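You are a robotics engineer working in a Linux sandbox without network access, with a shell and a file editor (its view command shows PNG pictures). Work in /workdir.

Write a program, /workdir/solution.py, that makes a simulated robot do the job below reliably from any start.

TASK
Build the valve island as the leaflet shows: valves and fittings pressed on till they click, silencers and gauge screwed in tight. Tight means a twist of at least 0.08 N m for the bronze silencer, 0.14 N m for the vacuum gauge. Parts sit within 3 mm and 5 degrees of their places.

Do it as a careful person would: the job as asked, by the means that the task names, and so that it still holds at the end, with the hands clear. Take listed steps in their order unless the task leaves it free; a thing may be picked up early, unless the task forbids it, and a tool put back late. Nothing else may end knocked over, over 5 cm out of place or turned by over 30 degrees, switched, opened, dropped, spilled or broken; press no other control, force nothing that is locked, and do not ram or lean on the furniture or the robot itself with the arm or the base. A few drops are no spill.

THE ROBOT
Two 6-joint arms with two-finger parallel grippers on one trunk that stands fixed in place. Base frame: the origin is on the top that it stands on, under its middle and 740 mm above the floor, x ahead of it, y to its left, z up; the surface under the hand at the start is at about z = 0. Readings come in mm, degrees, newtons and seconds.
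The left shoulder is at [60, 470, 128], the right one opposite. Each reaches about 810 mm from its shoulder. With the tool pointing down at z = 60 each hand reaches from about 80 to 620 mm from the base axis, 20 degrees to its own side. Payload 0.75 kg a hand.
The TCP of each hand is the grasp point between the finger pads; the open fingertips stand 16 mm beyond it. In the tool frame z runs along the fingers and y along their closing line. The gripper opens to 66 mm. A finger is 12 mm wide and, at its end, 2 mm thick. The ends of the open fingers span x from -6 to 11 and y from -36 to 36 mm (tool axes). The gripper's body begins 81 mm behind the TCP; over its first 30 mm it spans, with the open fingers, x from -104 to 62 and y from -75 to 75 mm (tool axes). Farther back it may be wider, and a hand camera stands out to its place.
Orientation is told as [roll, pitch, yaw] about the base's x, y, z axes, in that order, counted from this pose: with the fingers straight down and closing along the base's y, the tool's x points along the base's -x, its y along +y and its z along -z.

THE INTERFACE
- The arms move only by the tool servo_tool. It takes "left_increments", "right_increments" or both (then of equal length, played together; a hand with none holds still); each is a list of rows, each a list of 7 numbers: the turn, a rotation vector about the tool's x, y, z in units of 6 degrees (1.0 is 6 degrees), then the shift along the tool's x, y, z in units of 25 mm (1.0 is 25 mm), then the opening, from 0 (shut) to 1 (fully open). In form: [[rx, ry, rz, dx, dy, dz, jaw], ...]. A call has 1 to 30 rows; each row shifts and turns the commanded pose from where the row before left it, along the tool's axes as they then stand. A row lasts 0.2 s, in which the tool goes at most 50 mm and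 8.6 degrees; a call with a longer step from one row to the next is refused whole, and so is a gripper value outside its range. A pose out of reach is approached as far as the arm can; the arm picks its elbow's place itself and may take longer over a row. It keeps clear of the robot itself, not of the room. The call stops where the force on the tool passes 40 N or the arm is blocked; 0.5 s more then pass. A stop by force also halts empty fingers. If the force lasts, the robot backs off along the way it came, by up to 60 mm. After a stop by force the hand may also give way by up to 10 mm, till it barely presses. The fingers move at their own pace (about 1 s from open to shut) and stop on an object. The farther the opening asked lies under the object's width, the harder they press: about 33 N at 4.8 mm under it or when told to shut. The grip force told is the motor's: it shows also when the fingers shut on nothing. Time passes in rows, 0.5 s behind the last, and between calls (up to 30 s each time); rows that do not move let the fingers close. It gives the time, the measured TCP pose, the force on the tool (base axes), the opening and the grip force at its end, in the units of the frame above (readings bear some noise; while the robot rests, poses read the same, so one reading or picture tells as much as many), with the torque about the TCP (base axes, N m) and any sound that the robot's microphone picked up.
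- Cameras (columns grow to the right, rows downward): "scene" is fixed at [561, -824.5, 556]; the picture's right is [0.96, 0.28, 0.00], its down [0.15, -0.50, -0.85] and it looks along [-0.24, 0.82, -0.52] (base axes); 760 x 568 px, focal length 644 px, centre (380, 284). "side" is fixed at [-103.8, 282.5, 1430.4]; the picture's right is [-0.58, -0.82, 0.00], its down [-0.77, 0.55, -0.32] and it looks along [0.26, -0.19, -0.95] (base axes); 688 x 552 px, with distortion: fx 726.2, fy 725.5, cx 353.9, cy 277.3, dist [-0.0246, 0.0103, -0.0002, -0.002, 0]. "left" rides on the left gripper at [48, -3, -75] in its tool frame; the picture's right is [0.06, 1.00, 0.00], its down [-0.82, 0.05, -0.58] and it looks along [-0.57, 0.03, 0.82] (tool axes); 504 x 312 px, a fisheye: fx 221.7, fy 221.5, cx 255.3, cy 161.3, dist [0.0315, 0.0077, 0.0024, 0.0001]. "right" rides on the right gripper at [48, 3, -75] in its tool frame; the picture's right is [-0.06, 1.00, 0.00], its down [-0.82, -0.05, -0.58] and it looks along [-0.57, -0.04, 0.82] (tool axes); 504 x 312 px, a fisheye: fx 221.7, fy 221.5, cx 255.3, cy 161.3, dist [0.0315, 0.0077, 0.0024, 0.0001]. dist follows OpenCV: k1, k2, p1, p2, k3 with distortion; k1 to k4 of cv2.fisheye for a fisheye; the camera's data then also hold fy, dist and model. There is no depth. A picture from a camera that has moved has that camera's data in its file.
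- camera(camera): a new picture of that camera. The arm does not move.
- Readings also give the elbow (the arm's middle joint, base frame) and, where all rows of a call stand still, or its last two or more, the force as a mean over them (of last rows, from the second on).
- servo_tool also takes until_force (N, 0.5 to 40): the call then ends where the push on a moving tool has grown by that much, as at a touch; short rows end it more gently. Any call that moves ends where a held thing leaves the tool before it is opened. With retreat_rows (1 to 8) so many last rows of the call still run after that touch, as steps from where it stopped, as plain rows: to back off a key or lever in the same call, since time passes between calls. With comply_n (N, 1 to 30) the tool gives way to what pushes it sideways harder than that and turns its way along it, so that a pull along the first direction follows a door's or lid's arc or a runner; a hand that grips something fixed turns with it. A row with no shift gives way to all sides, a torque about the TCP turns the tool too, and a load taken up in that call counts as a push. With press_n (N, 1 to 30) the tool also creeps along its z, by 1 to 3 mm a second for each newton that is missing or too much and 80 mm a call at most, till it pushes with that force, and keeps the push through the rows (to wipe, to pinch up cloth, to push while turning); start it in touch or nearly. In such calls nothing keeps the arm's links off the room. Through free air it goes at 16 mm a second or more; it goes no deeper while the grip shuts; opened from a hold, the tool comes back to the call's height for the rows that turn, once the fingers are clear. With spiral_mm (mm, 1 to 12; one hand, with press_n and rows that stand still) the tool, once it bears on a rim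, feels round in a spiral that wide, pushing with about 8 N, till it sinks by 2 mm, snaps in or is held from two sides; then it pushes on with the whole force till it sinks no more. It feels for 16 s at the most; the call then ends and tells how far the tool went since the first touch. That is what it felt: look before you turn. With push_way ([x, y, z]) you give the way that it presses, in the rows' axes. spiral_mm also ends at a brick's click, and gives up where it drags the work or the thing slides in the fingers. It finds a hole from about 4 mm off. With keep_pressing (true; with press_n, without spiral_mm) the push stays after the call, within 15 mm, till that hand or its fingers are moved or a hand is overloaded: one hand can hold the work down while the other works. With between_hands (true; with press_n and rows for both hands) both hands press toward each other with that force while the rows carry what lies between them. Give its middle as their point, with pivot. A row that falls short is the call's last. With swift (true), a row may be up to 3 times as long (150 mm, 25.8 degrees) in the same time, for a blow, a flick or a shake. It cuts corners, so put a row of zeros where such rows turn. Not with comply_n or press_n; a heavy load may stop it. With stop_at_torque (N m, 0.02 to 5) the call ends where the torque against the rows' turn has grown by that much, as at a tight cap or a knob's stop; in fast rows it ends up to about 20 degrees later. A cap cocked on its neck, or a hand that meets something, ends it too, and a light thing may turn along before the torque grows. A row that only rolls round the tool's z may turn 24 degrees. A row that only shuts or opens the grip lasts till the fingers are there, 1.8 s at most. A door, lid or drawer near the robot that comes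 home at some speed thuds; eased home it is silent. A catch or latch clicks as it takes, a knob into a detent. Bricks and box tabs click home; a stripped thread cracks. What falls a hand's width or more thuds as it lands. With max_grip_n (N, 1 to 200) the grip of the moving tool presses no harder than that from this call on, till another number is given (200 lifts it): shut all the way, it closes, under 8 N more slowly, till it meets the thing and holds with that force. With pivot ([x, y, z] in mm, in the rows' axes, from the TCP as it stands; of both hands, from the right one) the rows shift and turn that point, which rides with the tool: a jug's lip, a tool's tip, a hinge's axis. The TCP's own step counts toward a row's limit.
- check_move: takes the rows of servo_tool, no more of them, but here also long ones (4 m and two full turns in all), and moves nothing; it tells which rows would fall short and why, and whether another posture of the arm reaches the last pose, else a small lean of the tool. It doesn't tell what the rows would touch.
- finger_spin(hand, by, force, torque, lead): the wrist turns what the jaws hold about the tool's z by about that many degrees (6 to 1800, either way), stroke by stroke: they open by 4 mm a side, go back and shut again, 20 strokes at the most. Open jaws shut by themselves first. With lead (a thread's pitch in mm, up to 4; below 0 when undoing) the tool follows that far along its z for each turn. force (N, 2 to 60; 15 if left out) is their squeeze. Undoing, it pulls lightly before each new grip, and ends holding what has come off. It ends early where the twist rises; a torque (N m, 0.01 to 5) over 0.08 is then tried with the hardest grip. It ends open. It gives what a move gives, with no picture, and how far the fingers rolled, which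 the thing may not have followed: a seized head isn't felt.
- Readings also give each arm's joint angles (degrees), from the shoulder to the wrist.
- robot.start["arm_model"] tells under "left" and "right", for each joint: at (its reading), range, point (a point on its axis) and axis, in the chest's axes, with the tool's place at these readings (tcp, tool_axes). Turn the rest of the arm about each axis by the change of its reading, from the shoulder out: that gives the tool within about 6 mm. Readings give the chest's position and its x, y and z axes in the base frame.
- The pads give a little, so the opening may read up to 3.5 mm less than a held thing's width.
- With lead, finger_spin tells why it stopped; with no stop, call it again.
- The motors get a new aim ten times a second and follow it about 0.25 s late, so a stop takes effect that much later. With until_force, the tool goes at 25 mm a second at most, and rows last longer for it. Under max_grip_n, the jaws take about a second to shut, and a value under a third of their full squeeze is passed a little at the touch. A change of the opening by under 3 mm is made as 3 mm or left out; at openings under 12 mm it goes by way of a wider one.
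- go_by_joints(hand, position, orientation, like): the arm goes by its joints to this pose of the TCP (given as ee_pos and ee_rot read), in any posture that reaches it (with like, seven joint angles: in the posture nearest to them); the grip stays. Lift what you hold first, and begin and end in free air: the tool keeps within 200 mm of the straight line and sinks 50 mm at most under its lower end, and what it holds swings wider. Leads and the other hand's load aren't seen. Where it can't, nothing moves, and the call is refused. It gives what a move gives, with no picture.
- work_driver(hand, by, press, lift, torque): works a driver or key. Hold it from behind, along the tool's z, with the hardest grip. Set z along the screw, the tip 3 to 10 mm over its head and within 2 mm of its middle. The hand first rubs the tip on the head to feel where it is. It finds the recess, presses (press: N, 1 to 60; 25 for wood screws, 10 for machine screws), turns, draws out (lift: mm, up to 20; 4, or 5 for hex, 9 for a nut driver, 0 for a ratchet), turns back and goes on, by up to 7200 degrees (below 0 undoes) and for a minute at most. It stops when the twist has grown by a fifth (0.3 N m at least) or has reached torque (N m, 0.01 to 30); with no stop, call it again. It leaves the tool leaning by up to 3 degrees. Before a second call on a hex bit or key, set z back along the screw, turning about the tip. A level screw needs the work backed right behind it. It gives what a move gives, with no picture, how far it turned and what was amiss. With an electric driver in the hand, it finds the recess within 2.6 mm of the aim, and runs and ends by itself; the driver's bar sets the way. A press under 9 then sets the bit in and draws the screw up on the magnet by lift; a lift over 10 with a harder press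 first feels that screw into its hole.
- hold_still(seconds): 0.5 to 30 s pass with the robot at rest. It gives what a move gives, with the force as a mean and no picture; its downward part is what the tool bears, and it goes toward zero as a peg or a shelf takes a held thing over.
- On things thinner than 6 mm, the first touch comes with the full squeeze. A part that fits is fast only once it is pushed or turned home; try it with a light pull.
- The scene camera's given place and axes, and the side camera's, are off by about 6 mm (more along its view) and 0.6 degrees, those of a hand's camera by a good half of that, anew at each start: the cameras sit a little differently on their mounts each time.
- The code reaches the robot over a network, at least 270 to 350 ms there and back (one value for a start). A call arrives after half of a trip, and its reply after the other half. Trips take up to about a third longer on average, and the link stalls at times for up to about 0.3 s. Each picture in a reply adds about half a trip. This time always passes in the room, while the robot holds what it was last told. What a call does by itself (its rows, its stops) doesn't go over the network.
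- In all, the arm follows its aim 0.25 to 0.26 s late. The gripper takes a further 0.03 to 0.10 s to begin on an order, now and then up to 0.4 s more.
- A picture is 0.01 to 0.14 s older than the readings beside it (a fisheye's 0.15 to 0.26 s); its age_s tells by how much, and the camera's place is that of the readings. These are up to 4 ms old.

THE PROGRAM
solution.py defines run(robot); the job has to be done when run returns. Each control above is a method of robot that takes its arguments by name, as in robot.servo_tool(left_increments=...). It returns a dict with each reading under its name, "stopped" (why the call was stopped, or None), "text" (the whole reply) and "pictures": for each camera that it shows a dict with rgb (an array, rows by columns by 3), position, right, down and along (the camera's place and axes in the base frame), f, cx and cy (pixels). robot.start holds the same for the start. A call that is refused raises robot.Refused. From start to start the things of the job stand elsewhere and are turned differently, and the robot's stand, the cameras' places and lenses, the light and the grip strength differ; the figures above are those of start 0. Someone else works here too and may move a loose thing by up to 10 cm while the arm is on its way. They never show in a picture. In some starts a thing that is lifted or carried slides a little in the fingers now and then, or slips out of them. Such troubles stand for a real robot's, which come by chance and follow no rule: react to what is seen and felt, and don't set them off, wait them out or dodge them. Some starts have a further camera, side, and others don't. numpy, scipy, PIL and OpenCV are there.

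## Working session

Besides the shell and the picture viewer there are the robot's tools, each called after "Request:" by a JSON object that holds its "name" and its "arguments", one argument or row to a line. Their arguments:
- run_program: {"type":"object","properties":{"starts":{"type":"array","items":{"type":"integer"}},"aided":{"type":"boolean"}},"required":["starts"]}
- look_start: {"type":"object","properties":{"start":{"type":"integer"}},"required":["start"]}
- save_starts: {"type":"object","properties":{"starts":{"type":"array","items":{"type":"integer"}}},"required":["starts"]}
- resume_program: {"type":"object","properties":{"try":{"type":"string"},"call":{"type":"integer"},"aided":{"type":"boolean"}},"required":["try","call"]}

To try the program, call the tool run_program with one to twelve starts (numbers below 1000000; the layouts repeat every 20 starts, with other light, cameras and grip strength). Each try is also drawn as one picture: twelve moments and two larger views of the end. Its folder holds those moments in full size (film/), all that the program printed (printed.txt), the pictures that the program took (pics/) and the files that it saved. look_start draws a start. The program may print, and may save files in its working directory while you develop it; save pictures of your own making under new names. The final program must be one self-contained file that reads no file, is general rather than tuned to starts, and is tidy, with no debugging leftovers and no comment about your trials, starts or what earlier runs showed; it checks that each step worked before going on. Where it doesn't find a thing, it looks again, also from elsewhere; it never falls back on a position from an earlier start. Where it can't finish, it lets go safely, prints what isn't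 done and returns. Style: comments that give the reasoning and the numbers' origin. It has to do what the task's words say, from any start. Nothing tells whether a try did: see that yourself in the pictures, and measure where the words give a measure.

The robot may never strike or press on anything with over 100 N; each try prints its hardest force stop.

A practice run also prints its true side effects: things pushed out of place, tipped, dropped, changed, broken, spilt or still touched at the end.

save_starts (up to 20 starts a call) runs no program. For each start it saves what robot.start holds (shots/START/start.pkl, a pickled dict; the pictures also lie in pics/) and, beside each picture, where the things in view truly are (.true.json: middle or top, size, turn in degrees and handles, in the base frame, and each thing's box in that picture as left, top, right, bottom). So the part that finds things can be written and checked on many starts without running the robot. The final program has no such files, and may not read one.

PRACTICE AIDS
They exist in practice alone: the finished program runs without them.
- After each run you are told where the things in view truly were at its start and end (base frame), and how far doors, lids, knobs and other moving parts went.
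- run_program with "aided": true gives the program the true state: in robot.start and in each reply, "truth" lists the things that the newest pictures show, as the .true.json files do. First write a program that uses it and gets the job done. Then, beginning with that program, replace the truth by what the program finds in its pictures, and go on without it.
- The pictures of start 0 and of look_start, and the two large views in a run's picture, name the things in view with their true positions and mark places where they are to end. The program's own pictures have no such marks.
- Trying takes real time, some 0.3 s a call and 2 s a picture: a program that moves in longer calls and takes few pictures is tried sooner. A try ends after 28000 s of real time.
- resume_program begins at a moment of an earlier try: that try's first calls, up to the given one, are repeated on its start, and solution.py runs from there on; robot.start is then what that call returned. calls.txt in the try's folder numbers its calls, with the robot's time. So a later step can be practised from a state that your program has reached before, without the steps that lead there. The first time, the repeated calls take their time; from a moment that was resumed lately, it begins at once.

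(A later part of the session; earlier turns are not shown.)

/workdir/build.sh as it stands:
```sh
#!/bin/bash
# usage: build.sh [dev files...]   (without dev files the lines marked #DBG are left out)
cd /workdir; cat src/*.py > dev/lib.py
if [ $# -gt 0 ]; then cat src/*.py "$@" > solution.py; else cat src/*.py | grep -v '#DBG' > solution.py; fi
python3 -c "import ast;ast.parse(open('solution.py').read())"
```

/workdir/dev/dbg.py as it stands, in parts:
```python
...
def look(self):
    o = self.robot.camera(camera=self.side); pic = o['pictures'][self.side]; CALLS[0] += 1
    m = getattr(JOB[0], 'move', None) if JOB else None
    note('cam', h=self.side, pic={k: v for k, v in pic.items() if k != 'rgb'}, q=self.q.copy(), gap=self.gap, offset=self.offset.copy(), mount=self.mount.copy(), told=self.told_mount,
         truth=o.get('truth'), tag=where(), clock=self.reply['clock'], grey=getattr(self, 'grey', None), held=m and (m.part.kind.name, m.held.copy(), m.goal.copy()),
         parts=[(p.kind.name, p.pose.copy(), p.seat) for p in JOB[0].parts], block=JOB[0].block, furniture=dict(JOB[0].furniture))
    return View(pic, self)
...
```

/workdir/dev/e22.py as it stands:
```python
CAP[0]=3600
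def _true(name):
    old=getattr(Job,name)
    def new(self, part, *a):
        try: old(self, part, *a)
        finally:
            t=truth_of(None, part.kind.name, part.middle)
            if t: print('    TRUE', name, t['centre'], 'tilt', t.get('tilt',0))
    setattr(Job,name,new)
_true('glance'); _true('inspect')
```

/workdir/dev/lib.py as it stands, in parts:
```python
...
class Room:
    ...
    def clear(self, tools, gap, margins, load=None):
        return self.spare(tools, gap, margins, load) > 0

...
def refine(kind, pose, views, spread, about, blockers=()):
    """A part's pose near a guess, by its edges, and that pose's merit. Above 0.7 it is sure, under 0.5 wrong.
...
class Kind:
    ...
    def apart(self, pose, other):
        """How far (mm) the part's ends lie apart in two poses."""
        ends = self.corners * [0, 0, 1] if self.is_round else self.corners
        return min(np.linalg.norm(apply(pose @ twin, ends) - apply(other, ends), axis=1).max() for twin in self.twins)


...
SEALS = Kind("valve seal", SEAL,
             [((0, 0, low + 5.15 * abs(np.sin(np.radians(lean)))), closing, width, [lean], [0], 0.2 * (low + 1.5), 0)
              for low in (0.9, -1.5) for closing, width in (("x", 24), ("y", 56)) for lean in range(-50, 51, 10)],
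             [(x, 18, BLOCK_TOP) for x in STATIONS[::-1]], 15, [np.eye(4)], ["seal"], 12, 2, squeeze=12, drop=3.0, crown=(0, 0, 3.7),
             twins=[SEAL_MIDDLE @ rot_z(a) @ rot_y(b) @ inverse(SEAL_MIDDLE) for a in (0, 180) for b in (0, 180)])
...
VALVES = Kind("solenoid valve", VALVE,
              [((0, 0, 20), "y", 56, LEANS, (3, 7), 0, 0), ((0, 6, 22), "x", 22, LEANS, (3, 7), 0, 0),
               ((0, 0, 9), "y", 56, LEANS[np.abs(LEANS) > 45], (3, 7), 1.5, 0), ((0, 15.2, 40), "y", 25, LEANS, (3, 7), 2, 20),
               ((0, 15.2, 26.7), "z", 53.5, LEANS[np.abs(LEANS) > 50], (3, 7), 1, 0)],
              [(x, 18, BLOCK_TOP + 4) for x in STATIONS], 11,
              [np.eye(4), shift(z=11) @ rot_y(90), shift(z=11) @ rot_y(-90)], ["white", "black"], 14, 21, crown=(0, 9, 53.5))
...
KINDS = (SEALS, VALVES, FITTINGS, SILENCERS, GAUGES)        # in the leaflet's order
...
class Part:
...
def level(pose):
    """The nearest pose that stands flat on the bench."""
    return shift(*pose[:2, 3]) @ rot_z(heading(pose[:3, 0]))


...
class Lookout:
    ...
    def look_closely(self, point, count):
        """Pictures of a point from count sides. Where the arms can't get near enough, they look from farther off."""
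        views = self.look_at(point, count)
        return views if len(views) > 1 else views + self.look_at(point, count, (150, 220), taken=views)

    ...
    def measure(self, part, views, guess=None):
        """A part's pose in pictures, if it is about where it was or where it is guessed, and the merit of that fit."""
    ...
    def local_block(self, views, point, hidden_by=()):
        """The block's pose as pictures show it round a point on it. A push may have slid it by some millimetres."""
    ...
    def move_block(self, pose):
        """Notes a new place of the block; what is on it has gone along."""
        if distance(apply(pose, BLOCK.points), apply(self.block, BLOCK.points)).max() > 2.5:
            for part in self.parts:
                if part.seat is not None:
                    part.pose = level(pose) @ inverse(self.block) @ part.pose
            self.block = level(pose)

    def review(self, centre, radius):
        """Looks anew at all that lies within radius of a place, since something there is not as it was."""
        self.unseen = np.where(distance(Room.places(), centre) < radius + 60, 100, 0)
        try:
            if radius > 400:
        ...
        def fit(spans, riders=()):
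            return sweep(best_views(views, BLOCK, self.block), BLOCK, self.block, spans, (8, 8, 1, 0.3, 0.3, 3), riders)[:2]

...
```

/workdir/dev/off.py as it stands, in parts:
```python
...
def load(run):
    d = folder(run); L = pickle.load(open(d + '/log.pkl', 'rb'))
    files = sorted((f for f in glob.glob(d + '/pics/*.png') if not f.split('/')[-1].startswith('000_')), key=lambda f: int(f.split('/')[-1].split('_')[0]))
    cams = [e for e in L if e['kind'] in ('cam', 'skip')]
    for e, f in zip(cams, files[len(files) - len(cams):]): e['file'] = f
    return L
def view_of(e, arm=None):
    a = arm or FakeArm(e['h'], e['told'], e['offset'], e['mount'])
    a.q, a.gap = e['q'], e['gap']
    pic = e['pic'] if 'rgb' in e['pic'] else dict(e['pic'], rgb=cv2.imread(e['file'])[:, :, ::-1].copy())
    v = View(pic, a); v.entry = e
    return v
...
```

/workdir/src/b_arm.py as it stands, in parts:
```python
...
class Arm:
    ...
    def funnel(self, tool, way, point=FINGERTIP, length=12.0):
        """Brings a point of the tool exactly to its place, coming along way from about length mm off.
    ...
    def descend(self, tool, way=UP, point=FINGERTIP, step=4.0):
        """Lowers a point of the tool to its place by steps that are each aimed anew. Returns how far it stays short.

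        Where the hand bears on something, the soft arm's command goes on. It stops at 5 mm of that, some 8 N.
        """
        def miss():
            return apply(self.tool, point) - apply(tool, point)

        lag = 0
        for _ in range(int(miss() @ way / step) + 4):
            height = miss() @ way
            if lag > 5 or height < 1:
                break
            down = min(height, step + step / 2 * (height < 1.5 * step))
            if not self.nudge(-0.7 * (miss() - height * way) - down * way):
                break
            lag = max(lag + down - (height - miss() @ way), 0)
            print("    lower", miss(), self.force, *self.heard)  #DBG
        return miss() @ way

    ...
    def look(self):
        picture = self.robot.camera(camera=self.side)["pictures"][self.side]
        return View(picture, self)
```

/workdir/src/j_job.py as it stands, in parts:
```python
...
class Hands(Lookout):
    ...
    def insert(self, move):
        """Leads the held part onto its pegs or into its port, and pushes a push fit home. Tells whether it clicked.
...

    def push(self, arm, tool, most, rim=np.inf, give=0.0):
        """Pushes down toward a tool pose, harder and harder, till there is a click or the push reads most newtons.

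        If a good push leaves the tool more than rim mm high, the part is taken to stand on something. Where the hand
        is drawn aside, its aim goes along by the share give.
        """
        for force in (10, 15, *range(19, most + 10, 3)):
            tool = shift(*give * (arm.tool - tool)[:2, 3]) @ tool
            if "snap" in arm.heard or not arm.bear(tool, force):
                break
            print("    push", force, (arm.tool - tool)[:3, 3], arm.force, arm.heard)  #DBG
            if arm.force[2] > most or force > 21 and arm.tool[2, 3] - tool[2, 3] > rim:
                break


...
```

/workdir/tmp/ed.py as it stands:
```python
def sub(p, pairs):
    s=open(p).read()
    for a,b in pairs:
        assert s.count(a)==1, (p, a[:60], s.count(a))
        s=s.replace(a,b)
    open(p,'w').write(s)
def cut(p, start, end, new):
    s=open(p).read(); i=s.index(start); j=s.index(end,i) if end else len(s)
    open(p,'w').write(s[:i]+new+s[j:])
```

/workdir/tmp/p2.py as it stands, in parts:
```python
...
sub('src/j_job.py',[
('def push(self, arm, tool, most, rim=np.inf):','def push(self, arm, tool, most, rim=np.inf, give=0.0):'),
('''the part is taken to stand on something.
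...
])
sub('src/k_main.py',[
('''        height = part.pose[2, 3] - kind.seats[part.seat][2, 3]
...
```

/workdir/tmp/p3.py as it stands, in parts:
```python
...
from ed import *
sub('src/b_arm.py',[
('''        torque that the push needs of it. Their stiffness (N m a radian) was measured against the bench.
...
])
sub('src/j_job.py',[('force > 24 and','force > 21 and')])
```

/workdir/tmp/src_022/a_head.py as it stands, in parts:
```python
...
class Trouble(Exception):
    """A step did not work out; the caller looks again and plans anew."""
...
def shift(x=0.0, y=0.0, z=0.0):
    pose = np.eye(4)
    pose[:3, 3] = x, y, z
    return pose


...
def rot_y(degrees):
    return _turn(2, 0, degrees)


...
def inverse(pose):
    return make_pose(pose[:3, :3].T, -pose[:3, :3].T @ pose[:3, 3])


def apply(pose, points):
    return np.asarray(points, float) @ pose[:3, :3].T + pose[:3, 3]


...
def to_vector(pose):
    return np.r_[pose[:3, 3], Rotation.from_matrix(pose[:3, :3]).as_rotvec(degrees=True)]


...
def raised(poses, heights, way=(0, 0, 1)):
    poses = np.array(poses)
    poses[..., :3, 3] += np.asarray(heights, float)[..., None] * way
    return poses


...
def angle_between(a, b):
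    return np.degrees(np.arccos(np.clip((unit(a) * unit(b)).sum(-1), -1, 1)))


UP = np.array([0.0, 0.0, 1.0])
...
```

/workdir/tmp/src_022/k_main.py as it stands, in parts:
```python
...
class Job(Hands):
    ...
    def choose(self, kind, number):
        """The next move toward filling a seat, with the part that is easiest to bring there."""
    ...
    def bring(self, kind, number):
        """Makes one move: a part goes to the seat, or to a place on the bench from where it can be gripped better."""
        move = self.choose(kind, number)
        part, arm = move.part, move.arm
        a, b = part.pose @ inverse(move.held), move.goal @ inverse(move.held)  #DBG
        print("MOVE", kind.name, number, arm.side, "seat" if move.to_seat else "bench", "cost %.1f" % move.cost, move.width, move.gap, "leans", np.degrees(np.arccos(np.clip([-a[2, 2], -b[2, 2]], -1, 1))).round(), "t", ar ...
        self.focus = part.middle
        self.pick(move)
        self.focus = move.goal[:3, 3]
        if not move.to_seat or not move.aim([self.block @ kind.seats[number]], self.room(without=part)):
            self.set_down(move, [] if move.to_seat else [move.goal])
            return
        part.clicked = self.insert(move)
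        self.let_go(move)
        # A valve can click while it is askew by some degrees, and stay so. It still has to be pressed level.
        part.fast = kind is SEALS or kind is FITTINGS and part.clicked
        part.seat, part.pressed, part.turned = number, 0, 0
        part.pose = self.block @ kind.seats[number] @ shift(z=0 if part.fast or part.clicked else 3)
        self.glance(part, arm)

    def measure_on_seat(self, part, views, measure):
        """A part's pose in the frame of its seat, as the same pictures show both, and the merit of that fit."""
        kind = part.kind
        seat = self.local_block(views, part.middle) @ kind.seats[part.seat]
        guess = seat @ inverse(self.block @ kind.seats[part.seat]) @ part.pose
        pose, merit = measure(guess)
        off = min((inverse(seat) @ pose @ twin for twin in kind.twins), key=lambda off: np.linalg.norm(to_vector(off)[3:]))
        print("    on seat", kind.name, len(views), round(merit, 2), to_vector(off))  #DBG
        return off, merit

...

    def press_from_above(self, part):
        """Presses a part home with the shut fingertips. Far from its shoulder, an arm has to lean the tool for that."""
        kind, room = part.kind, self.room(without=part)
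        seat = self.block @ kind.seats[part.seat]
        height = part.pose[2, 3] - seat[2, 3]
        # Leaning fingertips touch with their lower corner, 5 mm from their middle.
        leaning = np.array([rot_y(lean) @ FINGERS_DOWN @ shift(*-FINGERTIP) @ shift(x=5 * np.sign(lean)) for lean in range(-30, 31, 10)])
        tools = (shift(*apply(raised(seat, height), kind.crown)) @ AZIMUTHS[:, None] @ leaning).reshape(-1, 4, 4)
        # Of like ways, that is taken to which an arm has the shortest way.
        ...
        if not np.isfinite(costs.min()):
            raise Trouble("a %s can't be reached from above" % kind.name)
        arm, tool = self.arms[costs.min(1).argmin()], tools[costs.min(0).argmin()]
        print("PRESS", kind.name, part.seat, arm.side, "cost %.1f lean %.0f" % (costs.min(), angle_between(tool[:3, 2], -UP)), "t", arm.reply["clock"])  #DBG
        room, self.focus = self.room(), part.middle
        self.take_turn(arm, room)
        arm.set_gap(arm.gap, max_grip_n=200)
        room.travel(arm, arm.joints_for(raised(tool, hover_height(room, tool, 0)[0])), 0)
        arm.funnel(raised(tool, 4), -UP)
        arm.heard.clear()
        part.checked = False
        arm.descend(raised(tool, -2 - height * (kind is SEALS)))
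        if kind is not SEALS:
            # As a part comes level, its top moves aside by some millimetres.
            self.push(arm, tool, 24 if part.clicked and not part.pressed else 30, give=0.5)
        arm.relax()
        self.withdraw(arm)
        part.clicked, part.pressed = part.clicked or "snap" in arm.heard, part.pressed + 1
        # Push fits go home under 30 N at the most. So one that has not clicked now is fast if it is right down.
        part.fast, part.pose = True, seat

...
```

```bash
cd /workdir && cat > tmp/e_a.py <<'E'
import sys; sys.path.insert(0,'tmp')
from ed import *
sub('src/b_arm.py',[
('''        Where the hand bears on something, the soft arm's command goes on. It stops at 5 mm of that, some 8 N.
''','''        Where the hand bears on something, the soft arm's command goes on. It stops at 5 mm of that, some 8 N. If no
        such push is read, the joints' friction alone may be holding the hand back, by up to 11 mm.
'''),
('for _ in range(int(miss() @ way / step) + 4):','for _ in range(int(miss() @ way / step) + 5):'),
('if lag > 5 or height < 1:','if height < 1 or lag > (5 if self.force @ way > 2.5 else 11):'),
])
cut('src/k_main.py','    def measure_on_seat(','    def press_from_above(','''    def measure_on_seat(self, part, views):
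        """A part's pose in the frame of its seat, as the same pictures show both, and the merit of that fit."""
        kind, blockers = part.kind, self.blockers(part.middle, part)
        seat = self.local_block(views, part.middle) @ kind.seats[part.seat]
        off = inverse(self.block @ kind.seats[part.seat]) @ part.pose
        if kind is VALVES:
            # On its pegs a valve can only rise, and rock by up to 9 degrees about the line through them.
            fits = [refine(kind, raised(seat, off[2, 3]) @ rot_y(lean), views, (0.4, 0.7, 2, 2, 6, 2), np.eye(4), blockers)
                    for lean in range(-6, 7, 3)]
        else:
            fits = [refine(kind, seat @ off, views, (1, 1, 3, 3, 3, 12), shift(*kind.middle), blockers)]
        if len(views) > 1 and max(merit for _, merit in fits) < 0.7:
            fits.append(self.measure(part, views, seat @ off))
        pose, merit = max(fits, key=lambda fit: fit[1])
        off = min((inverse(seat) @ pose @ twin for twin in kind.twins), key=lambda off: np.linalg.norm(to_vector(off)[3:]))
        print("    on seat", kind.name, len(views), round(merit, 2), to_vector(off))  #DBG
        return off, merit

    def glance(self, part, arm):
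        """Checks a part on its seat in one picture from where the hand is. Any doubt is left to inspect()."""
        kind, part.checked = part.kind, False
        off, merit = self.measure_on_seat(part, [arm.look()])
        if merit > 0.7 and kind.apart(off, shift(z=off[2, 3])) < 3 and off[2, 3] < (2 if part.fast else kind.travel - 2.7):
            part.pose, part.checked = self.block @ kind.seats[part.seat] @ off, True

    def inspect(self, part):
        """Checks a part on its seat in pictures from two sides.

        It has to sit within 3 mm and 5 degrees. Its pegs or its port see to that once it is right down and level.
        A valve's tilt is measured to a degree, so one that reads more than 2.5 is pressed again.
        """
        kind, self.focus = part.kind, part.middle
        off, merit = self.measure_on_seat(part, self.look_closely(part.middle, 2))
        if merit > 0.45:
            part.pose = self.block @ kind.seats[part.seat] @ off
        askew = kind is VALVES and angle_between(off[:3, 2], UP) > (2.5 if part.pressed < 3 else 4.5)
        wedged = part.pressed > 1 and not part.clicked and (askew or off[2, 3] > 2.5)
        # Rocked to the full, a valve has its top 9 mm aside.
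        aside = kind.apart(off, shift(z=off[2, 3])) > (11 if kind is VALVES else 7)
        if merit < 0.45 or off[2, 3] > kind.travel - 1 or aside or wedged:
            part.seat, part.fast = None, False
            raise Trouble("a %s is not on its seat" % kind.name)
        part.checked = True
        if part.fast and (off[2, 3] > 2.5 or askew and part.pressed < 6):
            part.fast = False
            raise Trouble("a %s is not right down" % kind.name)

''')
sub('src/k_main.py',[
('''        arm.funnel(raised(tool, 4), -UP)
        arm.heard.clear()
        part.checked = False
        arm.descend(raised(tool, -2 - height * (kind is SEALS)))
        if kind is not SEALS:
            # As a part comes level, its top moves aside by some millimetres.
            self.push(arm, tool, 24 if part.clicked and not part.pressed else 30, give=0.5)
''','''        # A valve that is askew is met where its top is seen, and then pushed toward where that belongs.
        touch = shift(*(apply(part.pose, kind.crown) - apply(seat, kind.crown))[:2] * (kind is VALVES)) @ tool
        arm.funnel(raised(touch, 4), -UP)
        arm.heard.clear()
        part.checked = False
        arm.descend(raised(touch, -2 - height * (kind is SEALS)))
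        if kind is not SEALS:
            self.push(arm, tool, 24 if part.clicked and not part.pressed else 30)
''')])
sub('src/j_job.py',[
('def push(self, arm, tool, most, rim=np.inf, give=0.0):','def push(self, arm, tool, most, rim=np.inf):'),
('''the part is taken to stand on something. Where the hand
        is drawn aside, its aim goes along by the share give.
''','''the part is taken to stand on something.
'''),
('''            tool = shift(*give * (arm.tool - tool)[:2, 3]) @ tool
''',''),
])
E
python3 tmp/e_a.py && ./build.sh dev/dbg.py dev/e22.py && cat src/a_head.py && cat tmp/ed.py
```

```text
"""Builds the valve island with two arms."""
import re
from functools import lru_cache

import cv2
import numpy as np
from scipy.ndimage import maximum_filter
from scipy.optimize import least_squares
from scipy.spatial import ConvexHull
from scipy.spatial.transform import Rotation

cv2.setNumThreads(1)


class Trouble(Exception):
    """A step did not work out; the caller looks again and plans anew."""


# A fit or a plan that breaks down on odd data is met like any other trouble.
SETBACKS = (Trouble, ArithmeticError, LookupError, RuntimeError, ValueError, cv2.error)


# ---------------------------------------------------------------- poses (4 x 4, mm and degrees)

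def shift(x=0.0, y=0.0, z=0.0):
    pose = np.eye(4)
    pose[:3, 3] = x, y, z
    return pose


def _turn(i, j, degrees):
    c, s = np.cos(np.radians(degrees)), np.sin(np.radians(degrees))
    pose = np.eye(4)
    pose[i, i], pose[i, j], pose[j, i], pose[j, j] = c, -s, s, c
    return pose


def rot_x(degrees):
    return _turn(1, 2, degrees)


def rot_y(degrees):
    return _turn(2, 0, degrees)


def rot_z(degrees):
    return _turn(0, 1, degrees)


def make_pose(axes, place):
    pose = np.eye(4)
    pose[:3, :3], pose[:3, 3] = axes, place
    return pose


def inverse(pose):
    return make_pose(pose[:3, :3].T, -pose[:3, :3].T @ pose[:3, 3])


def apply(pose, points):
    return np.asarray(points, float) @ pose[:3, :3].T + pose[:3, 3]


def from_vector(six):
    """Pose from a shift and a rotation vector."""
    return make_pose(Rotation.from_rotvec(six[3:], degrees=True).as_matrix(), six[:3])


def to_vector(pose):
    return np.r_[pose[:3, 3], Rotation.from_matrix(pose[:3, :3]).as_rotvec(degrees=True)]


def turned(pose, degrees):
    """The pose turned on the spot, about the vertical."""
    return make_pose(rot_z(degrees)[:3, :3] @ pose[:3, :3], pose[:3, 3])


def raised(poses, heights, way=(0, 0, 1)):
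    poses = np.array(poses)
    poses[..., :3, 3] += np.asarray(heights, float)[..., None] * way
    return poses


def between(a, b, share):
    return a @ from_vector(to_vector(inverse(a) @ b) * share)


def wrap(degrees):
    return (degrees + 180) % 360 - 180


def heading(vector):
    return np.degrees(np.arctan2(vector[1], vector[0]))


def unit(vector):
    return vector / (np.linalg.norm(vector, axis=-1, keepdims=True) + 1e-12)


def angle_between(a, b):
    return np.degrees(np.arccos(np.clip((unit(a) * unit(b)).sum(-1), -1, 1)))


UP = np.array([0.0, 0.0, 1.0])
FINGERS_DOWN = rot_y(180)       # the tool's pose that the readings' angles are counted from
def sub(p, pairs):
    s=open(p).read()
    for a,b in pairs:
        assert s.count(a)==1, (p, a[:60], s.count(a))
        s=s.replace(a,b)
    open(p,'w').write(s)
def cut(p, start, end, new):
    s=open(p).read(); i=s.index(start); j=s.index(end,i) if end else len(s)
    open(p,'w').write(s[:i]+new+s[j:])
```

```bash
cd /workdir && cat > tmp/e_b.py <<'E'
import sys; sys.path.insert(0,'tmp')
from ed import *
sub('src/k_main.py',[
('''        askew = kind is VALVES and angle_between(off[:3, 2], UP) > (2.5 if part.pressed < 3 else 4.5)
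        wedged = part.pressed > 1 and not part.clicked and (askew or off[2, 3] > 2.5)
        # Rocked to the full, a valve has its top 9 mm aside.
        aside = kind.apart(off, shift(z=off[2, 3])) > (11 if kind is VALVES else 7)
        if merit < 0.45 or off[2, 3] > kind.travel - 1 or aside or wedged:
''','''        height, tilt = off[2, 3], angle_between(off[:3, 2], UP) * (kind is VALVES)
        wedged = part.pressed > 1 and not part.clicked and (height > 2.5 or tilt > 4.5)
        # Rocked to the full, a valve has its top 9 mm aside.
        aside = kind.apart(off, shift(z=height)) > (11 if kind is VALVES else 7)
        if merit < 0.45 or height > kind.travel - 1 or aside or wedged:
'''),
('''        if part.fast and (off[2, 3] > 2.5 or askew and part.pressed < 6):
''','''        if part.fast and (height > 2.5 or tilt > (2.5 if part.pressed < 3 else 4.5)):
'''),
('''        move = self.choose(kind, number)
        part, arm = move.part, move.arm
''','''        for part in self.parts:
            # One that was lost from sight or from the fingers may be there already, and must not be pulled off.
            if (part.kind is kind and part.seat is None and (part.clicked or part.pressed < 2)
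                    and kind.apart(part.pose, self.block @ kind.seats[number]) < 4):
                part.seat, part.checked = number, False
                return
        move = self.choose(kind, number)
        part, arm = move.part, move.arm
'''),
])
E
python3 tmp/e_b.py && ./build.sh dev/dbg.py dev/e22.py && cat > tmp/t_seat.py <<'E'
import sys; sys.path.insert(0,'dev'); sys.path.insert(0,'tmp')
from off import *
import io, contextlib
K={k.name:k for k in KINDS}
# replay all glance/inspect pictures through the new measure_on_seat
for run in sys.argv[1:]:
    L=load(run); cams=[e for e in L if e['kind']=='cam']; i=0
    while i<len(cams):
        e=cams[i]; tag='glance' if 'glance' in e['tag'] else 'inspect' if 'inspect' in e['tag'] else None
        grp=[e]
        while tag=='inspect' and i+1<len(cams) and 'inspect' in cams[i+1]['tag'] and cams[i+1]['clock']-cams[i]['clock']<15: i+=1; grp.append(cams[i])
        i+=1
        if tag!='inspect': continue
        seated=[p for p in e['parts'] if p[2] is not None]
        top=max(seated,key=lambda p:(list(K).index(p[0]),p[2]))
        j=Job.__new__(Job); j.block=e['block']; j.furniture=e['furniture']; j.parts=[]; j.walls=[]; j.leaflet=[]; j.unseen=0.0
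        for n,p,s in e['parts']:
            P=Part(K[n],p); P.seat=s; j.parts.append(P)
            if n==top[0] and s==top[2]: part=P
        T=[t for g in grp for t in g['truth']]
        t=min([t for t in T if t['name']==top[0]],key=lambda t:np.linalg.norm(t['centre']-part.middle),default={})
        V=[view_of(g) for g in grp]
        for v,g in zip(V,grp): v.arm.grey=g['grey']
        with contextlib.redirect_stdout(io.StringIO()): off,m=j.measure_on_seat(part,V)
        print(run[-2:],len(V),top[0][-8:],part.seat,'true',t.get('tilt',0),t.get('centre',[0])[-1],'| m %.2f z %.1f tilt %.1f apart %.1f'%(m,off[2,3],angle_between(off[:3,2],UP),part.kind.apart(off,shift(z=off[2,3]))),flush=True)
E
python3 tmp/t_seat.py 022_start5{2,3,4,5,6,7,8,9} 022_start6{0,1} 2>&1 | awk '{printf "%s%s", $0, (NR%2?"   ||   ":"\n")}'
```

```text
52 2 id valve 0 true 5 67.0 | m 0.96 z 1.2 tilt 4.5 apart 4.3   ||   52 2 id valve 0 true 0 66.0 | m 0.88 z 0.7 tilt 0.7 apart 1.2
52 2 id valve 1 true 9 70.0 | m 1.03 z 4.9 tilt 8.2 apart 8.3   ||   52 2 id valve 1 true 0 66.0 | m 0.96 z 0.5 tilt 1.1 apart 0.9
52 2 id valve 2 true 0 66.0 | m 1.02 z 0.3 tilt 1.0 apart 0.9   ||   52 2 id valve 3 true 0 66.0 | m 1.04 z 0.7 tilt 0.9 apart 0.9
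53 2 id valve 0 true 2 66.0 | m 0.81 z 0.4 tilt 1.1 apart 0.9   ||   53 2 id valve 1 true 4 67.0 | m 0.83 z 0.8 tilt 3.9 apart 3.8
53 2 id valve 1 true 1 66.0 | m 0.81 z 0.2 tilt 1.2 apart 1.2   ||   53 2 id valve 2 true 0 66.0 | m 0.95 z 0.1 tilt 0.4 apart 0.8
53 2 id valve 3 true 0 66.0 | m 0.91 z -0.5 tilt 1.3 apart 1.2   ||   54 2 id valve 0 true 0 66.0 | m 0.89 z -0.0 tilt 0.4 apart 0.5
54 2 id valve 1 true 0 66.0 | m 0.81 z -0.4 tilt 0.7 apart 0.8   ||   54 2 id valve 2 true 0 66.0 | m 0.81 z -0.6 tilt 0.4 apart 0.8
54 2 id valve 3 true 0 66.0 | m 0.80 z 0.1 tilt 0.3 apart 0.4   ||   54 2 silencer 0 true 0 50.0 | m 0.68 z -0.6 tilt 1.0 apart 0.7
54 2 silencer 1 true 0 53.0 | m 0.70 z 3.2 tilt 1.3 apart 0.6   ||   54 2 silencer 1 true 0 50.0 | m 0.71 z 0.2 tilt 1.8 apart 1.2
55 2 id valve 0 true 0 66.0 | m 0.92 z -0.1 tilt 0.6 apart 1.2   ||   55 2 id valve 1 true 0 66.0 | m 0.94 z 0.1 tilt 1.4 apart 1.0
55 2 id valve 2 true 0 66.0 | m 0.79 z 0.6 tilt 1.0 apart 0.8   ||   55 2 id valve 3 true 0 66.0 | m 0.95 z 0.4 tilt 0.9 apart 0.7
55 2  fitting 1 true 0 41.0 | m 0.79 z 1.0 tilt 0.9 apart 0.4   ||   55 2 silencer 0 true 0 50.0 | m 0.87 z -0.5 tilt 1.4 apart 1.7
56 2 id valve 0 true 7 67.0 | m 0.83 z 1.4 tilt 6.2 apart 4.9   ||   56 2 id valve 0 true 0 66.0 | m 0.92 z -0.3 tilt 0.2 apart 0.6
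56 2 id valve 1 true 0 66.0 | m 1.01 z 0.2 tilt 0.6 apart 0.5   ||   56 2 id valve 2 true 0 66.0 | m 0.89 z 0.5 tilt 0.4 apart 1.1
56 2 id valve 3 true 0 66.0 | m 0.94 z 0.4 tilt 1.3 apart 1.0   ||   57 2 id valve 0 true 5 67.0 | m 1.01 z 1.0 tilt 4.0 apart 3.5
57 2 id valve 0 true 0 66.0 | m 0.93 z -0.5 tilt 1.4 apart 0.9   ||   57 2 id valve 1 true 0 66.0 | m 0.94 z -0.1 tilt 0.6 apart 0.6
57 2 id valve 2 true 0 66.0 | m 0.93 z -0.2 tilt 0.9 apart 0.7   ||   57 2 id valve 3 true 7 67.0 | m 0.77 z 2.4 tilt 7.2 apart 6.7
57 2 id valve 3 true 0 66.0 | m 0.96 z 0.3 tilt 0.4 apart 1.1   ||   57 2 silencer 0 true 0 50.0 | m 0.76 z -0.9 tilt 0.4 apart 0.5
58 2 id valve 0 true 2 66.0 | m 0.96 z 0.2 tilt 1.0 apart 0.7   ||   58 2 id valve 1 true 5 67.0 | m 0.81 z 1.2 tilt 5.0 apart 4.3
58 2 id valve 2 true 0 66.0 | m 0.87 z -0.3 tilt 1.0 apart 1.1   ||   58 2 id valve 3 true 0 66.0 | m 0.97 z -0.1 tilt 0.5 apart 0.6
59 2 id valve 0 true 8 68.0 | m 0.93 z 2.5 tilt 8.1 apart 7.5   ||   59 2 id valve 0 true 0 66.0 | m 0.94 z -0.7 tilt 0.7 apart 1.2
59 2 id valve 1 true 0 66.0 | m 0.98 z -0.2 tilt 0.2 apart 0.5   ||   59 2 id valve 2 true 0 66.0 | m 0.74 z -0.4 tilt 1.0 apart 1.1
59 2 id valve 3 true 0 66.0 | m 1.10 z -0.2 tilt 0.1 apart 0.6   ||   60 2 id valve 0 true 1 66.0 | m 0.93 z 0.1 tilt 1.2 apart 1.1
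60 2 id valve 1 true 0 66.0 | m 0.83 z 0.4 tilt 0.2 apart 0.3   ||   60 2 id valve 2 true 0 66.0 | m 0.91 z -0.2 tilt 0.7 apart 0.9
60 2 id valve 3 true 0 66.0 | m 0.85 z 1.4 tilt 2.3 apart 1.6   ||   60 2 silencer 0 true 0 50.0 | m 0.74 z -0.6 tilt 0.9 apart 0.7
60 2 silencer 1 true 0 53.0 | m 0.89 z 2.8 tilt 1.2 apart 1.1   ||   61 2 id valve 0 true 0 66.0 | m 0.98 z -0.8 tilt 0.5 apart 1.1
61 2 id valve 1 true 1 66.0 | m 0.87 z 0.1 tilt 0.7 apart 1.0   ||   61 2 id valve 2 true 0 66.0 | m 0.91 z 0.0 tilt 0.1 apart 0.4
61 2 id valve 3 true 0 66.0 | m 0.81 z 0.1 tilt 0.9 apart 0.9   ||   
```

```bash
cd /workdir && cat > tmp/e_c.py <<'E'
import sys; sys.path.insert(0,'tmp')
from ed import *
sub('src/k_main.py',[
('tilt > (2.5 if part.pressed < 3 else 4.5)):','tilt > min(2 + part.pressed / 2, 5)):'),
('''A valve's tilt is measured to a degree, so one that reads more than 2.5 is pressed again.''',
 '''A valve's tilt is measured to a degree; it is pressed again from 2.5 degrees on, and from more if that is no help.'''),
])
E
python3 tmp/e_c.py && ./build.sh dev/dbg.py dev/e22.py
```

```text
(no output)
```

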